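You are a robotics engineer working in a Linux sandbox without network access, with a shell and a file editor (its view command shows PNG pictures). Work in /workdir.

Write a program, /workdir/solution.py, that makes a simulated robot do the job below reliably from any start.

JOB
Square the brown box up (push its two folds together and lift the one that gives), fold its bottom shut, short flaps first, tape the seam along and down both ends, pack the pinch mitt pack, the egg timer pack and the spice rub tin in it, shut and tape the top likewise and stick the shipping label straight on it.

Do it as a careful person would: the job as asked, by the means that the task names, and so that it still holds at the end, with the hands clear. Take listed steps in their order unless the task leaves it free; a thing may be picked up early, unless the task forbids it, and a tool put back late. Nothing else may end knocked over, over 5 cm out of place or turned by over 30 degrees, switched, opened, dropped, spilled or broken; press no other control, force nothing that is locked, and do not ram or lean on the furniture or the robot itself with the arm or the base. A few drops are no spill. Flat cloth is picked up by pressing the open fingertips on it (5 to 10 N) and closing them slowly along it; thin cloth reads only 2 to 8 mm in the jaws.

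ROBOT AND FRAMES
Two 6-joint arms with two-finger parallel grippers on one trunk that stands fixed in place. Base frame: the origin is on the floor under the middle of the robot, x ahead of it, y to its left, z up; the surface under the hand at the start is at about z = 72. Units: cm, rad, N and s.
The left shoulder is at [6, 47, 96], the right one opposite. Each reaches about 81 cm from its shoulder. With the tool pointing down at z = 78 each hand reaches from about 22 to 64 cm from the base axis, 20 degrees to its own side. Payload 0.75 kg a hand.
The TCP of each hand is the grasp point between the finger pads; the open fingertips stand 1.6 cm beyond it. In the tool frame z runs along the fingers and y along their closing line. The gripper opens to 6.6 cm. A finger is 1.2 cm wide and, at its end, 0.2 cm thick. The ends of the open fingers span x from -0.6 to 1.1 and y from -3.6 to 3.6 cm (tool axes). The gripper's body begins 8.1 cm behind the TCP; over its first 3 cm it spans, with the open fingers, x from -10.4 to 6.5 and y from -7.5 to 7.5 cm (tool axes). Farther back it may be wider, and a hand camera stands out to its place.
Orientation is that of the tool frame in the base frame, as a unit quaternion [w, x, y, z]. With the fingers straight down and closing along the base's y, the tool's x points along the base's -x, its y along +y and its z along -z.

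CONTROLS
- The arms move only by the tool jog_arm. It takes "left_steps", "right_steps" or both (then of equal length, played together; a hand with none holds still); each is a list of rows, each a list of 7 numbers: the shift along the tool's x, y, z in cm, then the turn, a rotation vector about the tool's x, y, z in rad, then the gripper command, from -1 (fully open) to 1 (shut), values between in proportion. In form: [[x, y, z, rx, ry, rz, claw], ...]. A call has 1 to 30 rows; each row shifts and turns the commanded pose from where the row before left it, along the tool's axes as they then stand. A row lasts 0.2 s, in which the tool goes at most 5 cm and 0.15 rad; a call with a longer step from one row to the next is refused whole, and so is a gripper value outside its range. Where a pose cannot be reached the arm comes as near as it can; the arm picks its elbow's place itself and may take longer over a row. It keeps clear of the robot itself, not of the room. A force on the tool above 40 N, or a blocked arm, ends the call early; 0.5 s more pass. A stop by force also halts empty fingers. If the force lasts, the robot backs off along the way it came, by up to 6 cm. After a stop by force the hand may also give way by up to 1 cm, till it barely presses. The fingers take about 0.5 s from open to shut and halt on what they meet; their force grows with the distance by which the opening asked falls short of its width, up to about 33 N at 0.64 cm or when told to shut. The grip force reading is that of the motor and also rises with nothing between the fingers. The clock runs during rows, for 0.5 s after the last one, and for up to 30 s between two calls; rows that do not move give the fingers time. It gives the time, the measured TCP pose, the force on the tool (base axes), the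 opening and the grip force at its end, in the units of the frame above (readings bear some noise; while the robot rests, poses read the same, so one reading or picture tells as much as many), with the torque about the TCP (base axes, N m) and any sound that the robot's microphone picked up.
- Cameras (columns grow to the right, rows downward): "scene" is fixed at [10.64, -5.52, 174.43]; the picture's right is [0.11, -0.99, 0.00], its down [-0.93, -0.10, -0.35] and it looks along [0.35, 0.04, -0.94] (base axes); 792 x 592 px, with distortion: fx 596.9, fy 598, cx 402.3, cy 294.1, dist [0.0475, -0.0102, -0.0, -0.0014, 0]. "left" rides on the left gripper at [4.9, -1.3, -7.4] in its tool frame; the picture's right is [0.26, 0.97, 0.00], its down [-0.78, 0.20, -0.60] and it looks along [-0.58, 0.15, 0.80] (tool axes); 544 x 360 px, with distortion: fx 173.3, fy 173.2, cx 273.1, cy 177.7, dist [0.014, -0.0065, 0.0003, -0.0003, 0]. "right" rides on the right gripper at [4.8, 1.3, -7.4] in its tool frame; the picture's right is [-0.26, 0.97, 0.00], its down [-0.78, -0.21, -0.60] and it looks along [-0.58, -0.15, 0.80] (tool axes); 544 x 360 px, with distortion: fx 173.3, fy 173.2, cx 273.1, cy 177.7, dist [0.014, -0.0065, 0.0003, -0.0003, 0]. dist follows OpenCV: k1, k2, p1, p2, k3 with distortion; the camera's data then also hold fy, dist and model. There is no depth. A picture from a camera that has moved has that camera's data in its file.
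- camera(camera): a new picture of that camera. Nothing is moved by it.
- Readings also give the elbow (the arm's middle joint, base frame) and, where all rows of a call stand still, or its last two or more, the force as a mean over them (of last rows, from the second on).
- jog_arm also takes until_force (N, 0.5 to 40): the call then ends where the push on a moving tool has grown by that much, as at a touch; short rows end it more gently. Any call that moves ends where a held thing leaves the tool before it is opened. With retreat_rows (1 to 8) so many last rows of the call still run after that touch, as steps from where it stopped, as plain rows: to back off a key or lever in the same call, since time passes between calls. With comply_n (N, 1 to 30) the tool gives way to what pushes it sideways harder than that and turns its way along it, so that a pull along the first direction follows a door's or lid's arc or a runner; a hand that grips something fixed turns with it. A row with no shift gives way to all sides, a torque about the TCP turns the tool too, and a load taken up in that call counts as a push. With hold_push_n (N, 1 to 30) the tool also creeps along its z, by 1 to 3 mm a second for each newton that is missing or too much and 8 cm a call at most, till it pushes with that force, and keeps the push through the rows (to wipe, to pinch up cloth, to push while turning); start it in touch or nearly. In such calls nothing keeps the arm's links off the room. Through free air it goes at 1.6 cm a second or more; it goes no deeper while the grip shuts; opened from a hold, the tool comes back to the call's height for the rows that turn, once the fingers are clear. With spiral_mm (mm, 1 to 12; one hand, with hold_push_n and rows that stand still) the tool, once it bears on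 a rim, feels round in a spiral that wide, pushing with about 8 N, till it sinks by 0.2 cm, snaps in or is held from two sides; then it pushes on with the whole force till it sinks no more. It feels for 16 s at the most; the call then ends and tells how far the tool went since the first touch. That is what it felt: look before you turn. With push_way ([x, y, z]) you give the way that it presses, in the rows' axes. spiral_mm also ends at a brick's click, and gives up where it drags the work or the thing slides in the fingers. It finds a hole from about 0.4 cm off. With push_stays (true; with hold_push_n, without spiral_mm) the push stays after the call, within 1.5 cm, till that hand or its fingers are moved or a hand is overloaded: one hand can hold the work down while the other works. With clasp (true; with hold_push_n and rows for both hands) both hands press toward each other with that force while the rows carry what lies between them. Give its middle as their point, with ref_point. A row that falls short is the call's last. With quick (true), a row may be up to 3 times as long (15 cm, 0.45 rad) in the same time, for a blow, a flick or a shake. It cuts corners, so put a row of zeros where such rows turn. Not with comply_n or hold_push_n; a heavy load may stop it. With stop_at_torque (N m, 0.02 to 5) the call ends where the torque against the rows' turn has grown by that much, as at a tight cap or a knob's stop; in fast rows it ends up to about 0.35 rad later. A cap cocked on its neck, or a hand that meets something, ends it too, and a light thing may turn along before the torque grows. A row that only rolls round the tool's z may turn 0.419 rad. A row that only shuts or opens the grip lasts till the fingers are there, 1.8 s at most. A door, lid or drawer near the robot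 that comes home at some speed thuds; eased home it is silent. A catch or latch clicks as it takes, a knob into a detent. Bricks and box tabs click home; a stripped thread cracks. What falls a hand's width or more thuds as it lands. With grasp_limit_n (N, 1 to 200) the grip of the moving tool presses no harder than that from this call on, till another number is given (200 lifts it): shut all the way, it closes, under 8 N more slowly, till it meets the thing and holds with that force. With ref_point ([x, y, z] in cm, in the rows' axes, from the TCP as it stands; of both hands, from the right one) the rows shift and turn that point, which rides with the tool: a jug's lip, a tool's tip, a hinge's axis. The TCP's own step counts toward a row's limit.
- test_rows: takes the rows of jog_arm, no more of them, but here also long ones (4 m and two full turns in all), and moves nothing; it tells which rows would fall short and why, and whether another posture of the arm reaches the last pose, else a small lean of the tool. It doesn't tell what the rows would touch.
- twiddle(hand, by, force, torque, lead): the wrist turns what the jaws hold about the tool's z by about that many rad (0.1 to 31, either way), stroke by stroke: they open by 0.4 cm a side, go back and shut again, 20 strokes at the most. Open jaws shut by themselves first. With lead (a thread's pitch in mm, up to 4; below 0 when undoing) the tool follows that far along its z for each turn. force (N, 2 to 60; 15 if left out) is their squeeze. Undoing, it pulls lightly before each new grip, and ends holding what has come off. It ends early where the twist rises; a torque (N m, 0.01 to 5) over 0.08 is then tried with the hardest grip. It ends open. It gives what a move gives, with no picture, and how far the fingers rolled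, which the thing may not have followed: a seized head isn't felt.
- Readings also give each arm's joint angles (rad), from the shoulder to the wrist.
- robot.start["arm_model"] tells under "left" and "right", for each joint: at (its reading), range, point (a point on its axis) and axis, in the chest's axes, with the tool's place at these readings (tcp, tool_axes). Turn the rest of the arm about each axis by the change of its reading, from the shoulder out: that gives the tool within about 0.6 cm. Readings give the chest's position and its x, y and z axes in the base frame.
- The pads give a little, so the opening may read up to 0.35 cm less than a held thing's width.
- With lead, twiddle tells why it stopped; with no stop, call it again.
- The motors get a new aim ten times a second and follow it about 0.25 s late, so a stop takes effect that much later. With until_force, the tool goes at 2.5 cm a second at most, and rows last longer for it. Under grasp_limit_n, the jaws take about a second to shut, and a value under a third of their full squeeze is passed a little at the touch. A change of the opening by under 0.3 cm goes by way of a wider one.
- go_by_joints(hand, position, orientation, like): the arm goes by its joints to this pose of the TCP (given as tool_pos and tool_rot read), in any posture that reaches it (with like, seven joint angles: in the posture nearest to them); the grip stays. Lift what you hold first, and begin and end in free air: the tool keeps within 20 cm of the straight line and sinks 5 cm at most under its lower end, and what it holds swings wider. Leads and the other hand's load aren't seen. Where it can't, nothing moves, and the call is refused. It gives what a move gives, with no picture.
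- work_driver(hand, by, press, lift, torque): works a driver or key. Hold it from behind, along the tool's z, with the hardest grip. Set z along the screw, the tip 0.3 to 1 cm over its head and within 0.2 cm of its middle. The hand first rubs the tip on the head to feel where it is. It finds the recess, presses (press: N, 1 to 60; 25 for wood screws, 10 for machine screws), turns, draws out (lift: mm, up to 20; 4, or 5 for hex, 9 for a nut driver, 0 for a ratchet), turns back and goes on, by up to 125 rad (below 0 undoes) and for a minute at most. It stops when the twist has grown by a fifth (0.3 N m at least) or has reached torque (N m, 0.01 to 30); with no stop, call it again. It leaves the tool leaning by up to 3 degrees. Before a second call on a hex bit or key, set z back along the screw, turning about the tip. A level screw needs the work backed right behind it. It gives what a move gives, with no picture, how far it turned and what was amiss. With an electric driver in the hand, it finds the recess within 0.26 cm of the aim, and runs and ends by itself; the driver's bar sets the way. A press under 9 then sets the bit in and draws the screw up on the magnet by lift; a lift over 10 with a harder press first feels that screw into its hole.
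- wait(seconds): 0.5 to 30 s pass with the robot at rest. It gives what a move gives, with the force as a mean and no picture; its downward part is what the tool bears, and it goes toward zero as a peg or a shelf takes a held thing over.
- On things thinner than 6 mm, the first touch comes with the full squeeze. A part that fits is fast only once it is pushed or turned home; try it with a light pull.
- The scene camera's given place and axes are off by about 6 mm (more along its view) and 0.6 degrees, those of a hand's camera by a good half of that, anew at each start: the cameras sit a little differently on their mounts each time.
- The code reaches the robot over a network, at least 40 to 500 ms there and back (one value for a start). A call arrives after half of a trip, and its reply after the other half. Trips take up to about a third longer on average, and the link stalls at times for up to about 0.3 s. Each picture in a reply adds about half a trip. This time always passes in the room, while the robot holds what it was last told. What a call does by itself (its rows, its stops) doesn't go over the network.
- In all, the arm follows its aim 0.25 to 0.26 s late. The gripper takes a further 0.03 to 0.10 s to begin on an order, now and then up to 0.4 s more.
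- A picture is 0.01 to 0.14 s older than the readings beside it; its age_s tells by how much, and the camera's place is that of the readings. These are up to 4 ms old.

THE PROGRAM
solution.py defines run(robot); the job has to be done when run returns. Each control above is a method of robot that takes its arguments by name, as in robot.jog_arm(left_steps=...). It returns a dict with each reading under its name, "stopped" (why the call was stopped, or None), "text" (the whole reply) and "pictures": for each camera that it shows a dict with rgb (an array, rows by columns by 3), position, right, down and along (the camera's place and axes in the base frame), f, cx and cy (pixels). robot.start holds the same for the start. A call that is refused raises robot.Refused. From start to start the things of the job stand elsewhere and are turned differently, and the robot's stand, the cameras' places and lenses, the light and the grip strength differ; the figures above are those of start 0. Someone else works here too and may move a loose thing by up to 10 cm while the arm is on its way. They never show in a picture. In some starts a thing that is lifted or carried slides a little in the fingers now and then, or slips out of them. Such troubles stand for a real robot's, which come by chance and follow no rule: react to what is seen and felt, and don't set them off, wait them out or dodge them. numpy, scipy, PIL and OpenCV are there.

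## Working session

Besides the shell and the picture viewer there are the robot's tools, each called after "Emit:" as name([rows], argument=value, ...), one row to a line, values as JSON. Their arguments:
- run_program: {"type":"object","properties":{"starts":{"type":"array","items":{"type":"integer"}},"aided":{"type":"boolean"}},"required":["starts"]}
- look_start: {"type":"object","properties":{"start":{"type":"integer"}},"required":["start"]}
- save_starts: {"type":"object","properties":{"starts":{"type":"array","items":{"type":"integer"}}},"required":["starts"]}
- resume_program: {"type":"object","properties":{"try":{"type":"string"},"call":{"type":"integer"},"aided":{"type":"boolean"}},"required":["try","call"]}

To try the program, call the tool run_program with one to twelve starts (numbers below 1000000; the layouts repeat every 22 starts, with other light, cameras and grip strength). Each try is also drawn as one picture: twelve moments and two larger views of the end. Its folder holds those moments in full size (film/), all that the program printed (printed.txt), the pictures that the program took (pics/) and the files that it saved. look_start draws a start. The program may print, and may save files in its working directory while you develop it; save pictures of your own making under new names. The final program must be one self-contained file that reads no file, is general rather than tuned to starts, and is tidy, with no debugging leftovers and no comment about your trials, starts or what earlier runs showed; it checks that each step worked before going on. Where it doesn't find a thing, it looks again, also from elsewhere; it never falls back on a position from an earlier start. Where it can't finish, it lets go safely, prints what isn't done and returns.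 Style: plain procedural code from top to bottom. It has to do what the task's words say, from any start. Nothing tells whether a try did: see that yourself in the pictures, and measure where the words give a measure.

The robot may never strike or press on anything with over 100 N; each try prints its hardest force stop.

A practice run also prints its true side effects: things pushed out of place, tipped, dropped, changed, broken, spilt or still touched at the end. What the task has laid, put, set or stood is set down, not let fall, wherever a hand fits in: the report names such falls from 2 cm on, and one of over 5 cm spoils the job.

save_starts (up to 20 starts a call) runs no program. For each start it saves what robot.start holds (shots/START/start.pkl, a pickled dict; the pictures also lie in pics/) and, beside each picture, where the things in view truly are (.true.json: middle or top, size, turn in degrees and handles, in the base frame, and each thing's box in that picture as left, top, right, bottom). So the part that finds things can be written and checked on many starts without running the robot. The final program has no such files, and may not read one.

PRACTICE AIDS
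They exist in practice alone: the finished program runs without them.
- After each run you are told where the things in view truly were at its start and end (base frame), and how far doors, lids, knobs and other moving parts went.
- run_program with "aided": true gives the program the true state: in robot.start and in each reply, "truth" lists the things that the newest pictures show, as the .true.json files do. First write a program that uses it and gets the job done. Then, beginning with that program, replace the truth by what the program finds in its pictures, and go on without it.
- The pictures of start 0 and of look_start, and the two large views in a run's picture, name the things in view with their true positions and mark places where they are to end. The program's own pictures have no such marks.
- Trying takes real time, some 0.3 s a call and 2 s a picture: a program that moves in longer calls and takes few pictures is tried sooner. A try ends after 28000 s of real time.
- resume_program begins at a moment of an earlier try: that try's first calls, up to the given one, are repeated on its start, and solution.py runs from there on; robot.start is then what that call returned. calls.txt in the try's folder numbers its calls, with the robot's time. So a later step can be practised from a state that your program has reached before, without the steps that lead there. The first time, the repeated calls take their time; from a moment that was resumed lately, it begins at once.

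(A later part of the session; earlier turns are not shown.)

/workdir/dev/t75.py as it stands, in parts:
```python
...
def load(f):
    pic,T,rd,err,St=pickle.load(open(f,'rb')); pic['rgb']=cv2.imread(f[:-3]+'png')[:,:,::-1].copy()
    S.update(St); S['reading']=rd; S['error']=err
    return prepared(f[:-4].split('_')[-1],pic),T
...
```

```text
truly, parts that move: brown box back wall turns from 90 (shut) to 0 (open) degrees: 178 at the start, 46.4 to 178 on the way, 90.4 at the end; brown box back top flap turns from 90 (shut) to 0 (open) degrees: 0 at the start, -1.7 to 90.3 on the way, 89.9 at the end; brown box back bottom flap turns from 90 (shut) to 0 (open) degrees: 0 at the start, -7.3 to 90.3 on the way, 90 at the end; brown box front top flap turns from 90 (shut) to 0 (open) degrees: 0 at the start, -3.8 to 90.3 on the way, 90.3 at the end; brown box left wall turns from 90 (shut) to 0 (open) degrees: 2 at the start, 2 to 133.6 on the way, 89.6 at the end; brown box left top flap turns from 90 (shut) to 0 (open) degrees: 0 at the start, 0 to 136.1 on the way, 90 at the end; brown box front bottom flap turns from 90 (shut) to 0 (open) degrees: 0 at the start, -5.6 to 90.3 on the way, 90 at the end; brown box left bottom flap turns from 90 (shut) to 0 (open) degrees: 0 at the start, 0 to 142.2 on the way, 89.8 at the end
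The box is packed, taped and labelled.

start 461: the program ran to its end; ended at 1850 s after 697 calls; force stops 0; side effects: none; picture: runs/116_start461/film.png
truly, at the start (base frame, cm): brown box middle [44.6, -20.9, 72.2], turned -115.0 degrees; pinch mitt pack middle [42.4, 22.3, 74.4], turned 152.0 degrees; brown box inside top [40.6, -19.0, 80.3], turned -115.0 degrees; egg timer pack middle [38.8, 14.1, 74.2], turned 156.0 degrees; spice rub tin middle [35.0, 5.7, 74.4], turned 156.0 degrees; shipping label middle [64.4, 10.2, 79.5], turned -74.0 degrees; brown box left wall middle [46.3, -17.2, 72.8], turned to 2.0 degrees (shut 90.0, open 0.0); brown box left bottom flap middle [38.4, -13.6, 72.8], turned to 0.0 degrees (shut 90.0, open 0.0); brown box front bottom flap middle [36.3, -17.0, 72.2], turned to 0.0 degrees (shut 90.0, open 0.0); brown box left top flap middle [54.2, -20.9, 72.8], turned to 0.0 degrees (shut 90.0, open 0.0); brown box front top flap middle [52.9, -24.7, 72.2], turned to 0.0 degrees (shut 90.0, open 0.0); brown box back wall middle [37.9, -35.4, 73.1], turned to 178.0 degrees (shut 90.0, open 0.0); brown box back bottom flap middle [29.6, -31.5, 73.1], turned to 0.0 degrees (shut 90.0, open 0.0); brown box back top flap middle [46.2, -39.2, 73.1], turned to 0.0 degrees (shut 90.0, open 0.0); brown box right bottom flap middle [28.3, -35.3, 72.5], turned to -0.0 degrees (shut 90.0, open 0.0); prize tray middle [38.8, 14.1, 72.4], turned 156.0 degrees
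truly, at the end (base frame, cm): brown box middle [39.6, -5.5, 77.2], turned 5.0 degrees; shipping label middle [39.9, -9.9, 82.5], turned -84.0 degrees; brown box back top flap middle [40.8, -17.7, 82.3], turned to 89.8 degrees (shut 90.0, open 0.0); brown box left top flap middle [32.3, -14.4, 81.9], turned to 90.0 degrees (shut 90.0, open 0.0); brown box back wall middle [41.2, -21.8, 77.2], turned to 90.1 degrees (shut 90.0, open 0.0); brown box left wall middle [28.3, -14.8, 77.2], turned to 89.9 degrees (shut 90.0, open 0.0); brown box front top flap middle [40.0, -9.5, 82.3], turned to 90.3 degrees (shut 90.0, open 0.0); brown box right top flap middle [48.5, -12.8, 81.9], turned to 90.0 degrees (shut 90.0, open 0.0); prize tray middle [38.8, 14.1, 72.4], turned 156.0 degrees; red tape gun middle [40.1, -58.1, 74.9], turned -3.0 degrees; brown box right wall middle [52.5, -12.5, 77.2], turned to 89.9 degrees (shut 90.0, open 0.0); brown box front bottom flap middle [40.0, -9.5, 72.2], turned to 90.0 degrees (shut 90.0, open 0.0)
truly, parts that move: brown box left wall turns from 90 (shut) to 0 (open) degrees: 2 at the start, 2 to 135 on the way, 89.9 at the end; brown box left bottom flap turns from 90 (shut) to 0 (open) degrees: 0 at the start, 0 to 136.5 on the way, 89.8 at the end; brown box front bottom flap turns from 90 (shut) to 0 (open) degrees: 0 at the start, -0.1 to 90.3 on the way, 90 at the end; brown box left top flap turns from 90 (shut) to 0 (open) degrees: 0 at the start, 0 to 136 on the way, 90 at the end; brown box front top flap turns from 90 (shut) to 0 (open) degrees: 0 at the start, -1.8 to 90.3 on the way, 90.3 at the end; brown box back wall turns from 90 (shut) to 0 (open) degrees: 178 at the start, 45 to 178 on the way, 90.1 at the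 end; brown box back bottom flap turns from 90 (shut) to 0 (open) degrees: 0 at the start, -6.5 to 90.3 on the way, 90 at the end; brown box back top flap turns from 90 (shut) to 0 (open) degrees: 0 at the start, -0.7 to 90.3 on the way, 89.8 at the end
Trouble: a move was stopped: fell short
The box is packed, taped and labelled.

start 466: the program ran to its end; ended at 1537 s after 684 calls; force stops 0; side effects: none; picture: runs/116_start466/film.png
truly, at the start (base frame, cm): brown box middle [37.0, -8.9, 72.2], turned -95.0 degrees; pinch mitt pack middle [42.4, 15.2, 74.4], turned 18.0 degrees; brown box inside top [32.6, -8.5, 80.3], turned -95.0 degrees; egg timer pack middle [39.2, 23.6, 74.2], turned 21.0 degrees; spice rub tin middle [35.8, 32.2, 74.4], turned 21.0 degrees; shipping label middle [65.6, 20.1, 79.5], turned -74.0 degrees; prize tray middle [39.2, 23.6, 72.4], turned 21.0 degrees; brown box left bottom flap middle [28.7, -4.1, 72.8], turned to 0.0 degrees (shut 90.0, open 0.0); brown box front bottom flap middle [27.9, -8.1, 72.2], turned to 0.0 degrees (shut 90.0, open 0.0); brown box left wall middle [37.4, -4.9, 72.8], turned to 2.0 degrees (shut 90.0, open 0.0); brown box left top flap middle [46.1, -5.7, 72.8], turned to 0.0 degrees (shut 90.0, open 0.0); brown box front top flap middle [46.1, -9.8, 72.2], turned to 0.0 degrees (shut 90.0, open 0.0); brown box back bottom flap middle [26.4, -24.0, 73.1], turned to 0.0 degrees (shut 90.0, open 0.0); label feeder middle [68.1, 20.8, 75.7], turned -74.0 degrees; brown box back wall middle [35.5, -24.9, 73.1], turned to 178.0 degrees (shut 90.0, open 0.0); brown box back top flap middle [44.6, -25.7, 73.1], turned to 0.0 degrees (shut 90.0, open 0.0)
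truly, at the end (base frame, cm): brown box middle [40.3, -6.3, 77.2], turned 5.0 degrees; shipping label middle [40.4, -10.7, 82.5], turned -85.0 degrees; brown box back top flap middle [41.3, -18.5, 82.3], turned to 89.9 degrees (shut 90.0, open 0.0); brown box left top flap middle [32.9, -15.2, 81.9], turned to 90.0 degrees (shut 90.0, open 0.0); brown box back wall middle [41.7, -22.6, 77.2], turned to 90.1 degrees (shut 90.0, open 0.0); brown box left wall middle [28.8, -15.5, 77.2], turned to 89.9 degrees (shut 90.0, open 0.0); brown box front top flap middle [40.6, -10.3, 82.3], turned to 90.3 degrees (shut 90.0, open 0.0); prize tray middle [39.2, 23.6, 72.4], turned 21.0 degrees; brown box right top flap middle [49.1, -13.7, 81.9], turned to 90.0 degrees (shut 90.0, open 0.0); red tape gun middle [44.8, -45.0, 74.9], turned 0.0 degrees; brown box right wall middle [53.1, -13.4, 77.2], turned to 89.9 degrees (shut 90.0, open 0.0)
truly, parts that move: brown box left bottom flap turns from 90 (shut) to 0 (open) degrees: 0 at the start, 0 to 136.3 on the way, 89.7 at the end; brown box front bottom flap turns from 90 (shut) to 0 (open) degrees: 0 at the start, 0 to 90.3 on the way, 90 at the end; brown box left wall turns from 90 (shut) to 0 (open) degrees: 2 at the start, 2 to 135 on the way, 89.9 at the end; brown box left top flap turns from 90 (shut) to 0 (open) degrees: 0 at the start, 0 to 136.7 on the way, 90 at the end; brown box front top flap turns from 90 (shut) to 0 (open) degrees: 0 at the start, -1.2 to 90.3 on the way, 90.3 at the end; brown box back bottom flap turns from 90 (shut) to 0 (open) degrees: 0 at the start, -9.4 to 90.3 on the way, 90 at the end; brown box back wall turns from 90 (shut) to 0 (open) degrees: 178 at the start, 45 to 178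 on the way, 90.1 at the end; brown box back top flap turns from 90 (shut) to 0 (open) degrees: 0 at the start, -0.4 to 90.3 on the way, 89.9 at the end
The box is packed, taped and labelled.
```

```bash
cd /workdir && cmp solution.py dev/final_116.py && echo same && wc solution.py
```

```text
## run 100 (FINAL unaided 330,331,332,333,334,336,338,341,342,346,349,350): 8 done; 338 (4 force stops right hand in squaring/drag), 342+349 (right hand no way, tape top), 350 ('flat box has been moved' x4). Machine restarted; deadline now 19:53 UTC
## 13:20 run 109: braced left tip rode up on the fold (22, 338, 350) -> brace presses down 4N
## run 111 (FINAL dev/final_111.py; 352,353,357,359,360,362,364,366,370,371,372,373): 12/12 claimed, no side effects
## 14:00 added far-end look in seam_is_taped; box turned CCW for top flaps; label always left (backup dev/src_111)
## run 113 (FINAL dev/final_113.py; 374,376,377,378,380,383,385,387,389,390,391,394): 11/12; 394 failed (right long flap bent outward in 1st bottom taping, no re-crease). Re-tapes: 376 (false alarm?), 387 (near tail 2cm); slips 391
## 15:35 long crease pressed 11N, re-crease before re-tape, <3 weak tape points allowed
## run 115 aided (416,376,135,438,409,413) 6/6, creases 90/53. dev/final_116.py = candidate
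same
  2528  15667 114211 solution.py
```

```bash
cd /workdir && cat dev/sheet.py && cat dev/contents.py
```

```text
"""sheet.py RUN [starts]: per run: bottom near end, bottom seam, top near end, top seam, label."""
import sys, os, json, glob, cv2, numpy as np
run = sys.argv[1]
dirs = [f'runs/{run}_start{s}' for s in sys.argv[2:]] or sorted(glob.glob(f'runs/{run}_start*'))
rows = []
for d in dirs:
    pics = sorted(glob.glob(d + '/pics/*_right.json'), key=lambda f: int(os.path.basename(f).split('_')[0]))
    cams = [(f, json.load(open(f))) for f in pics]
    near = []
    seq = sorted((os.path.basename(f)[:-5].split('_') for f in glob.glob(d + '/pics/*.json') if 'true' not in f), key=lambda t: int(t[0]))
    names = ''.join(t[1][0] for t in seq)
    index = {os.path.basename(f)[:-5]: i for i, (f, c) in enumerate(cams)}
    for k in range(40, len(seq) - 1):
        if names[k - 4:k + 1] == 'rlrsr':
            i = index['_'.join(seq[k])]
            p, a = np.array(cams[i][1]['position']), np.array(cams[i][1]['along'])
            if p[0] < 30 and -28 < p[1] < -5 and np.array(cams[i - 2][1]['position'])[1] < -28:
                near.append((p[2] > 98, i))
                if os.environ.get('V'): print(d, seq[k], p.round(), a.round(1))
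    tiles = []
    for bottom in (True, False):
        idx = [i for b, i in near if b == bottom]
        for k in (0, 1):
            im = cv2.imread(cams[idx[-1] + k][0][:-4] + 'png')[0:300, 112:432] if idx else np.zeros((300, 320, 3), 'uint8')
            cv2.putText(im, '%s %s x%d' % (d.split('start')[1], 'bottom' if bottom else 'top', len(idx)), (3, 16), 0, .55, (0, 255, 255), 1)
            tiles.append(im)
    last = sorted(glob.glob(d + '/pics/*_[lr]*.png'), key=lambda f: int(os.path.basename(f).split('_')[0]))[-1]
    tiles.append(cv2.imread(last)[0:300, 112:432])
    rows.append(np.hstack(tiles))
im = np.vstack(rows)
s = float(os.environ.get('SC', 0.75))
cv2.imwrite('view/v.png', cv2.resize(im, None, fx=s, fy=s, interpolation=cv2.INTER_AREA))
"""contents.py RUN: the last right-camera picture taken over the open box, per try."""
import sys, os, json, glob, cv2, numpy as np
tiles = []
for d in sorted(glob.glob(f'runs/{sys.argv[1]}_start*')):
    pics = sorted(glob.glob(d + '/pics/*_right.json'), key=lambda f: int(os.path.basename(f).split('_')[0]))
    best = None
    for f in pics:
        c = json.load(open(f)); p = np.array(c['position'])
        if 100 < p[2] < 104.5 and 33 < p[0] < 43 and -32 < p[1] < -6:
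            im = cv2.imread(f[:-4] + 'png'); part = im[60:260, 200:360].astype(int)
            red = ((part[..., 2] > 1.9 * part[..., 1]) & (part[..., 2] > 1.9 * part[..., 0]) & (part[..., 1] < part[..., 0] * 1.4) & (part[..., 2] > 50)).sum()
            if red > 150: best = im
    im = best[20:260, 150:400].copy() if best is not None else np.zeros((240, 250, 3), 'uint8')
    cv2.putText(im, d.split('start')[1], (3, 16), 0, .55, (0, 255, 255), 1); tiles.append(im)
while len(tiles) % 6: tiles.append(tiles[0] * 0)
cv2.imwrite('view/v.png', np.vstack([np.hstack(tiles[i:i + 6]) for i in range(0, len(tiles), 6)]))
```

```bash
cd /workdir && python3 dev/sheet.py 116 441 445 447 448 450 452 && cp view/v.png view/s1.png && python3 dev/sheet.py 116 454 458 459 460 461 466 && cp view/v.png view/s2.png && python3 dev/contents.py 116 && cp view/v.png view/s3.png
```

```text
(no output)
```

View /workdir/view/s1.png

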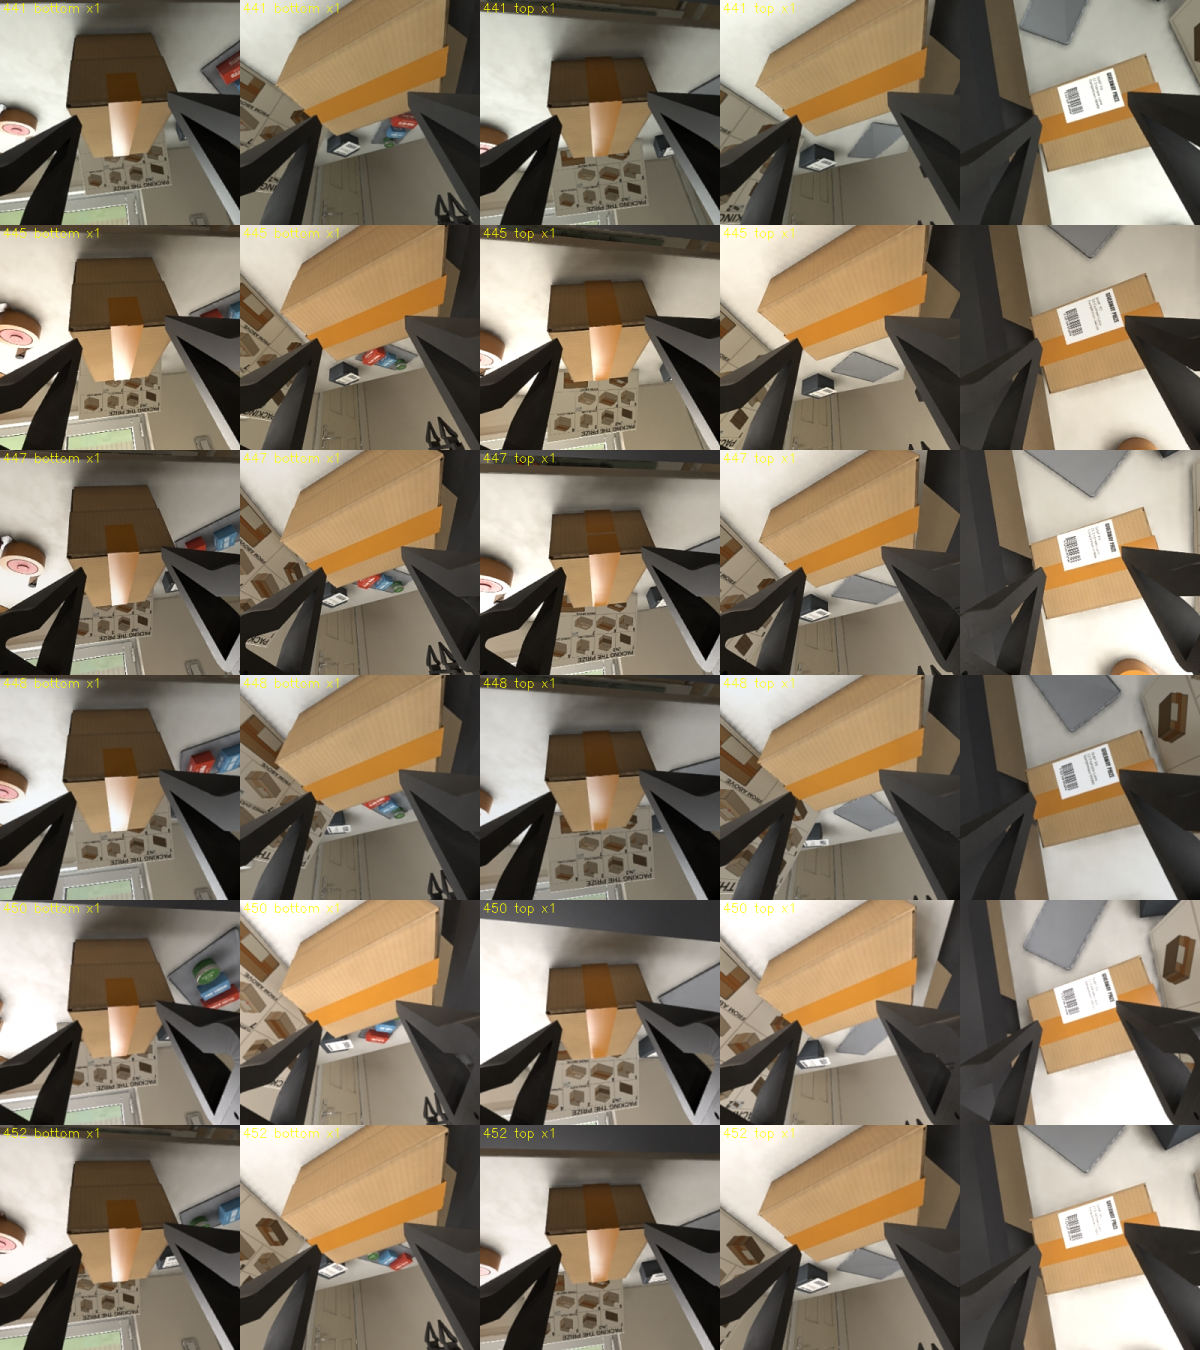

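View /workdir/view/s2.png

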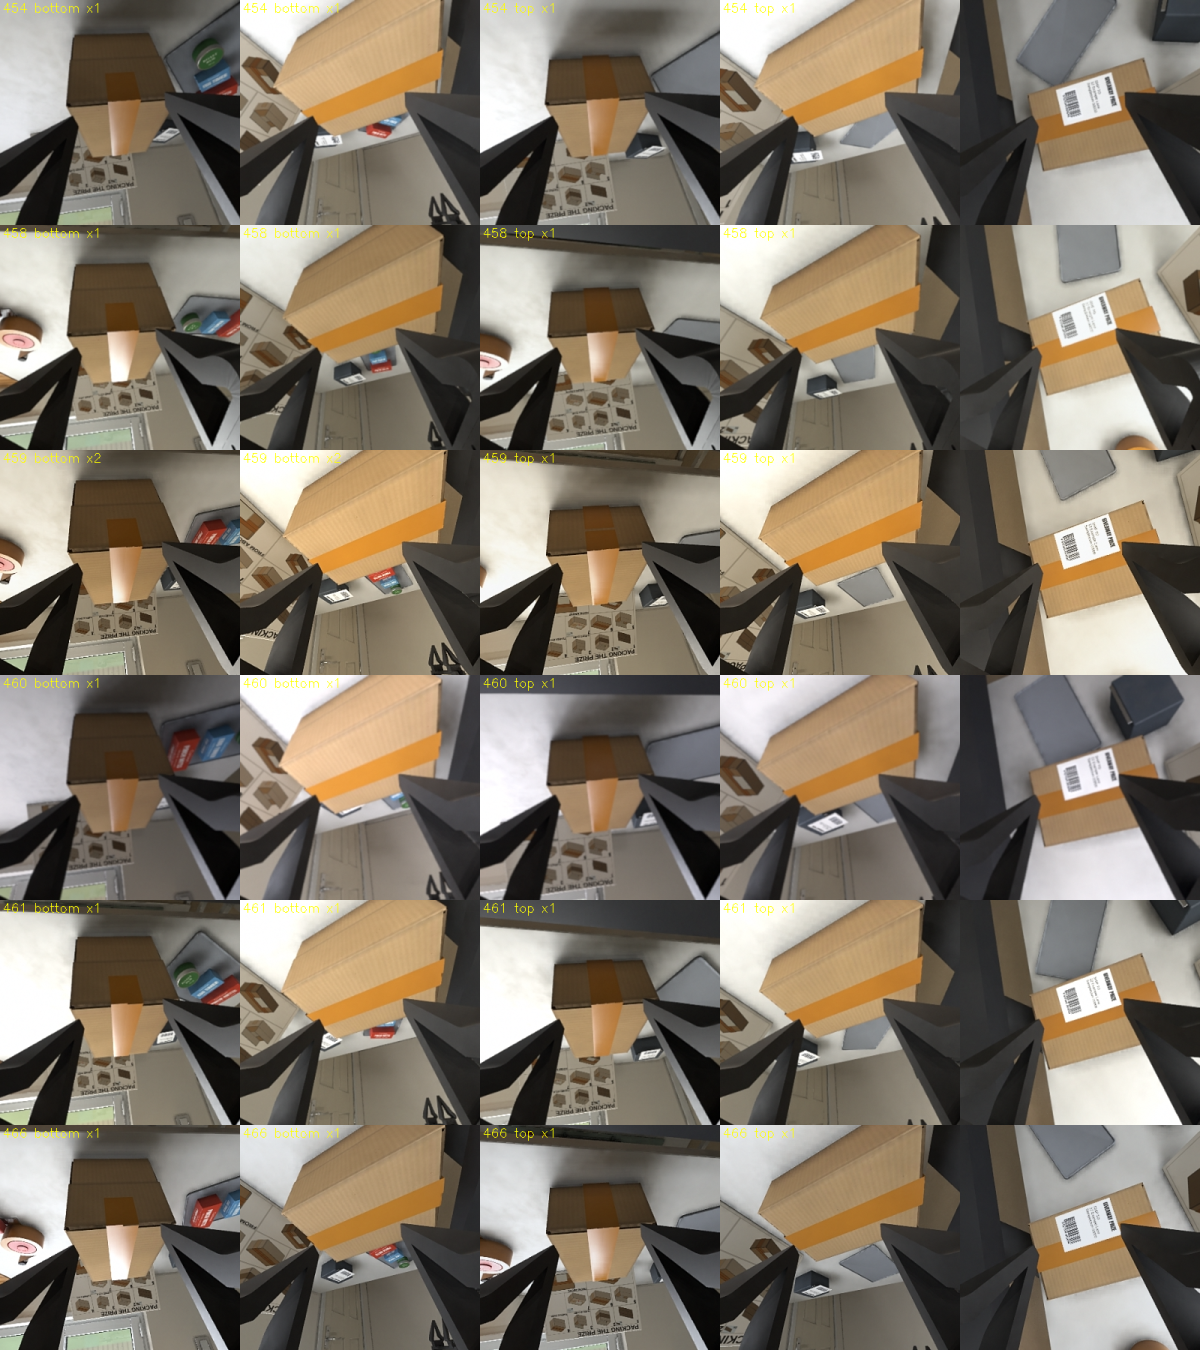

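View /workdir/view/s3.png

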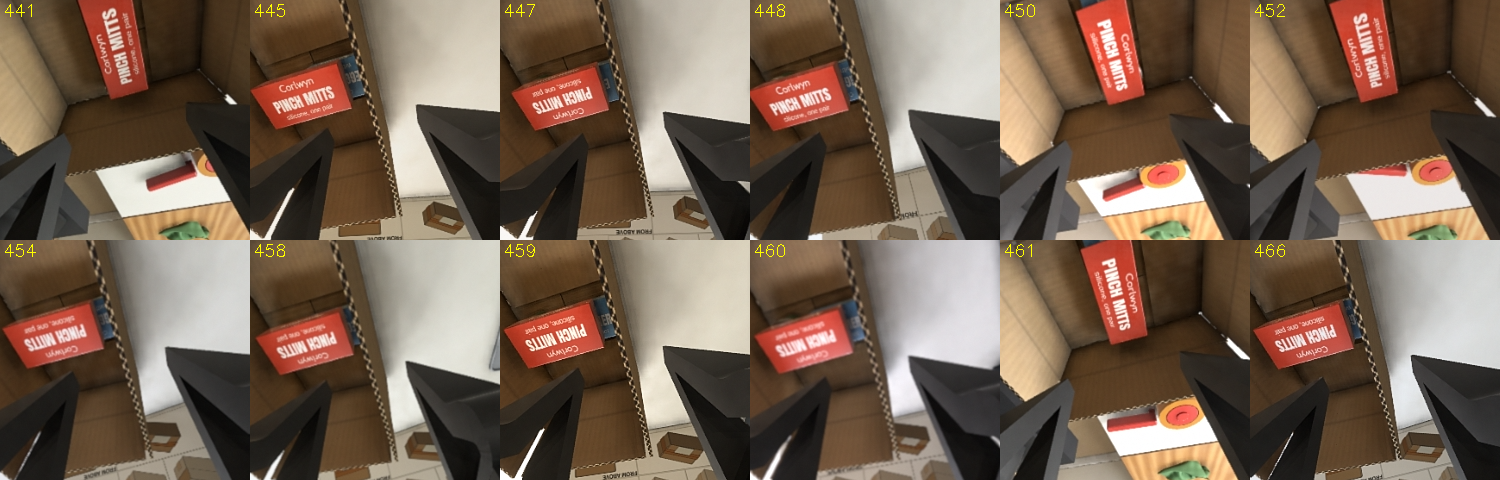

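```bash
cd /workdir && cat > dev/far.py <<'EOF'
"""far.py RUN: far-end views of the last bottom and top taping, per try."""
import sys, os, json, glob, cv2, numpy as np
run = sys.argv[1]
dirs = [f'runs/{run}_start{s}' for s in sys.argv[2:]] or sorted(glob.glob(f'runs/{run}_start*'))
tiles = []
for d in dirs:
    pics = sorted(glob.glob(d + '/pics/*_right.json'), key=lambda f: int(os.path.basename(f).split('_')[0]))
    cams = [(f, json.load(open(f))) for f in pics]
    near = []
    seq = sorted((os.path.basename(f)[:-5].split('_') for f in glob.glob(d + '/pics/*.json') if 'true' not in f), key=lambda t: int(t[0]))
    names = ''.join(t[1][0] for t in seq)
    index = {os.path.basename(f)[:-5]: i for i, (f, c) in enumerate(cams)}
    for k in range(40, len(seq) - 1):
        if names[k - 4:k + 1] == 'rlrsr':
            i = index['_'.join(seq[k])]
            p = np.array(cams[i][1]['position'])
            if p[0] < 30 and -28 < p[1] < -5 and np.array(cams[i - 2][1]['position'])[1] < -28:
                near.append((p[2] > 98, k))
    for bottom in (True, False):
        idx = [k for b, k in near if b == bottom]
        im = np.zeros((360, 544, 3), 'uint8')
        if idx:
            for k in range(idx[-1] + 1, idx[-1] + 6):
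                f = d + '/pics/' + '_'.join(seq[k])
                c = json.load(open(f + '.json'))
                if os.environ.get('V'): print(f, np.round(c['position']), np.round(c['along'], 1))
                if seq[k][1] != 'scene' and c['position'][0] > 50:
                    im = cv2.imread(f + '.png'); break
        im = cv2.resize(im, None, fx=.66, fy=.66, interpolation=cv2.INTER_AREA)
        cv2.putText(im, '%s %s' % (d.split('start')[1], 'bottom' if bottom else 'top'), (3, 16), 0, .55, (0, 255, 255), 1)
        tiles.append(im)
while len(tiles) % 4: tiles.append(tiles[0] * 0)
cv2.imwrite('view/v.png', np.vstack([np.hstack(tiles[i:i + 4]) for i in range(0, len(tiles), 4)]))
EOF
V=1 python3 dev/far.py 116 441 | head -12; python3 dev/far.py 116; grep -n "def seam_is_taped" -A62 solution.py
```

```text
runs/116_start441/pics/346_right [ 36. -29. 109.] [ 0.3  0.8 -0.5]
runs/116_start441/pics/348_right [ 27. -16. 113.] [ 0.7  0.1 -0.7]
runs/116_start441/pics/350_right [ 59. -15. 104.] [-0.   0.2 -1. ]
runs/116_start441/pics/764_right [ 38. -29. 101.] [ 0.3  0.8 -0.5]
runs/116_start441/pics/766_right [ 28. -16. 105.] [ 0.6  0.1 -0.7]
runs/116_start441/pics/768_right [ 60. -13.  97.] [-0.   0.2 -1. ]
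2147:def seam_is_taped(top):
2148-    """Tells whether the flaps stay shut and the tape shows along the seam and down both ends."""
2149-    if find_box(*[(box_numbers(S['box'], 90, long), S['stance']) for long in (90, 50)]):
2150-        return False
2151-    middle, along, _ = box_axes(S['box'])
2152-    shows = np.nan
2153-    for near, distance, heading, rise, side in ((LONG, 11, 195, 48, -1), (0, 16, 260, 55, -1), (2, 16, 200, 70, -1),
2154-                                                (-21, 5, 190, 70, 1), (-21, 5, 178, 65, 1), (LONG, 11, 230, 45, -1)):
2155-        cam = watch('right', middle - along * near + UP * top, distance, np.degrees(S['box'][2]) + heading, (rise, rise + 10), [side])
2156-        shows = np.fmax(shows, tape_contrast(cam, top))
2157-        if (shows > 0.16).all():
2158-            break
2159-    return (shows > 0.16).mean() > 0.75 and (shows <= 0.16).sum() < 3
2160-
2161-
2162-def tape_seam():
2163-    top = RIMS[S['stance']] + 0.12
2164-    if S['goes']:
2165-        taped = seam_is_taped(top)
2166-        succeeds(fetch_gun)
2167-        if taped:
2168-            return
2169-        if S['box'][6:].min() < np.radians(45 + 5 * S['goes']):
2170-            fold_long_flaps()
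2171-    bring_box(taping_place(RIMS[S['stance']]), 2.5, 6)
2172-    take_gun()
2173-    deepen_grip()
2174-    line_gun_up(top)
2175-    draw_tape(S['box'][:3], top)
2176-    lay_gun()
2177-    if not seam_is_taped(top):
2178-        raise Trouble('the tape has not stuck all the way')
2179-
2180-
2181-# ---------------------------------------------------------------- packing
2182-
2183-# Where each thing goes: how far across the box, how high, and the hand's lean. They stay clear of the short flaps' swing.
2184-BERTHS = {'spice rub tin': (-3.8, 0.6, 29), 'egg timer pack': (3.8, 0.6, 28), 'pinch mitt pack': (-0.3, 4.5, 8)}
2185-
2186-
2187-def thing_points(name, place):
2188-    grid = V(*[(x, y, z) for x in (-0.5, 0, 0.5) for y in (-0.5, 0, 0.5) for z in (0, 1)])
2189-    return grid * SIZES[name] @ rz(place[2]).T + place[[0, 1, 3]]
2190-
2191-
2192-def in_box(place):
2193-    return bool((np.abs((place - S['box'][:4])[:2] @ rz(S['box'][2])[:2, :2]) < (LONG, WIDE)).all())
2194-
2195-
2196-def thing_grasp(name, place, lean):
2197-    """The tool pose that holds a thing by its long sides, the hand leaning toward the thing's heading."""
2198-    toward = rz(place[2])[:, 0]
2199-    return at_tip(V(place[0], place[1], place[3] + SIZES[name][2] - 2.1), frame(leaning(-toward, lean), np.cross(toward, UP)))
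2200-
2201-
2202-def best_grasp(hand, name, place, leans):
2203-    """The ease of the best way for a hand to take a thing, the turn of the thing's heading for it, and the hand's lean."""
2204-    blocks = room([name])
2205-    return max((ease(hand, from_above(thing_grasp(name, place + V(0, 0, by, 0), lean)), blocks, 6.6)[0] - 0.002 * abs(lean), by, lean)
2206-               for by in np.radians(range(0, 360, 30 if 'tin' in name else 180)) for lean in leans)
2207-
2208-
2209-def take_thing(hand, name, lean):
```

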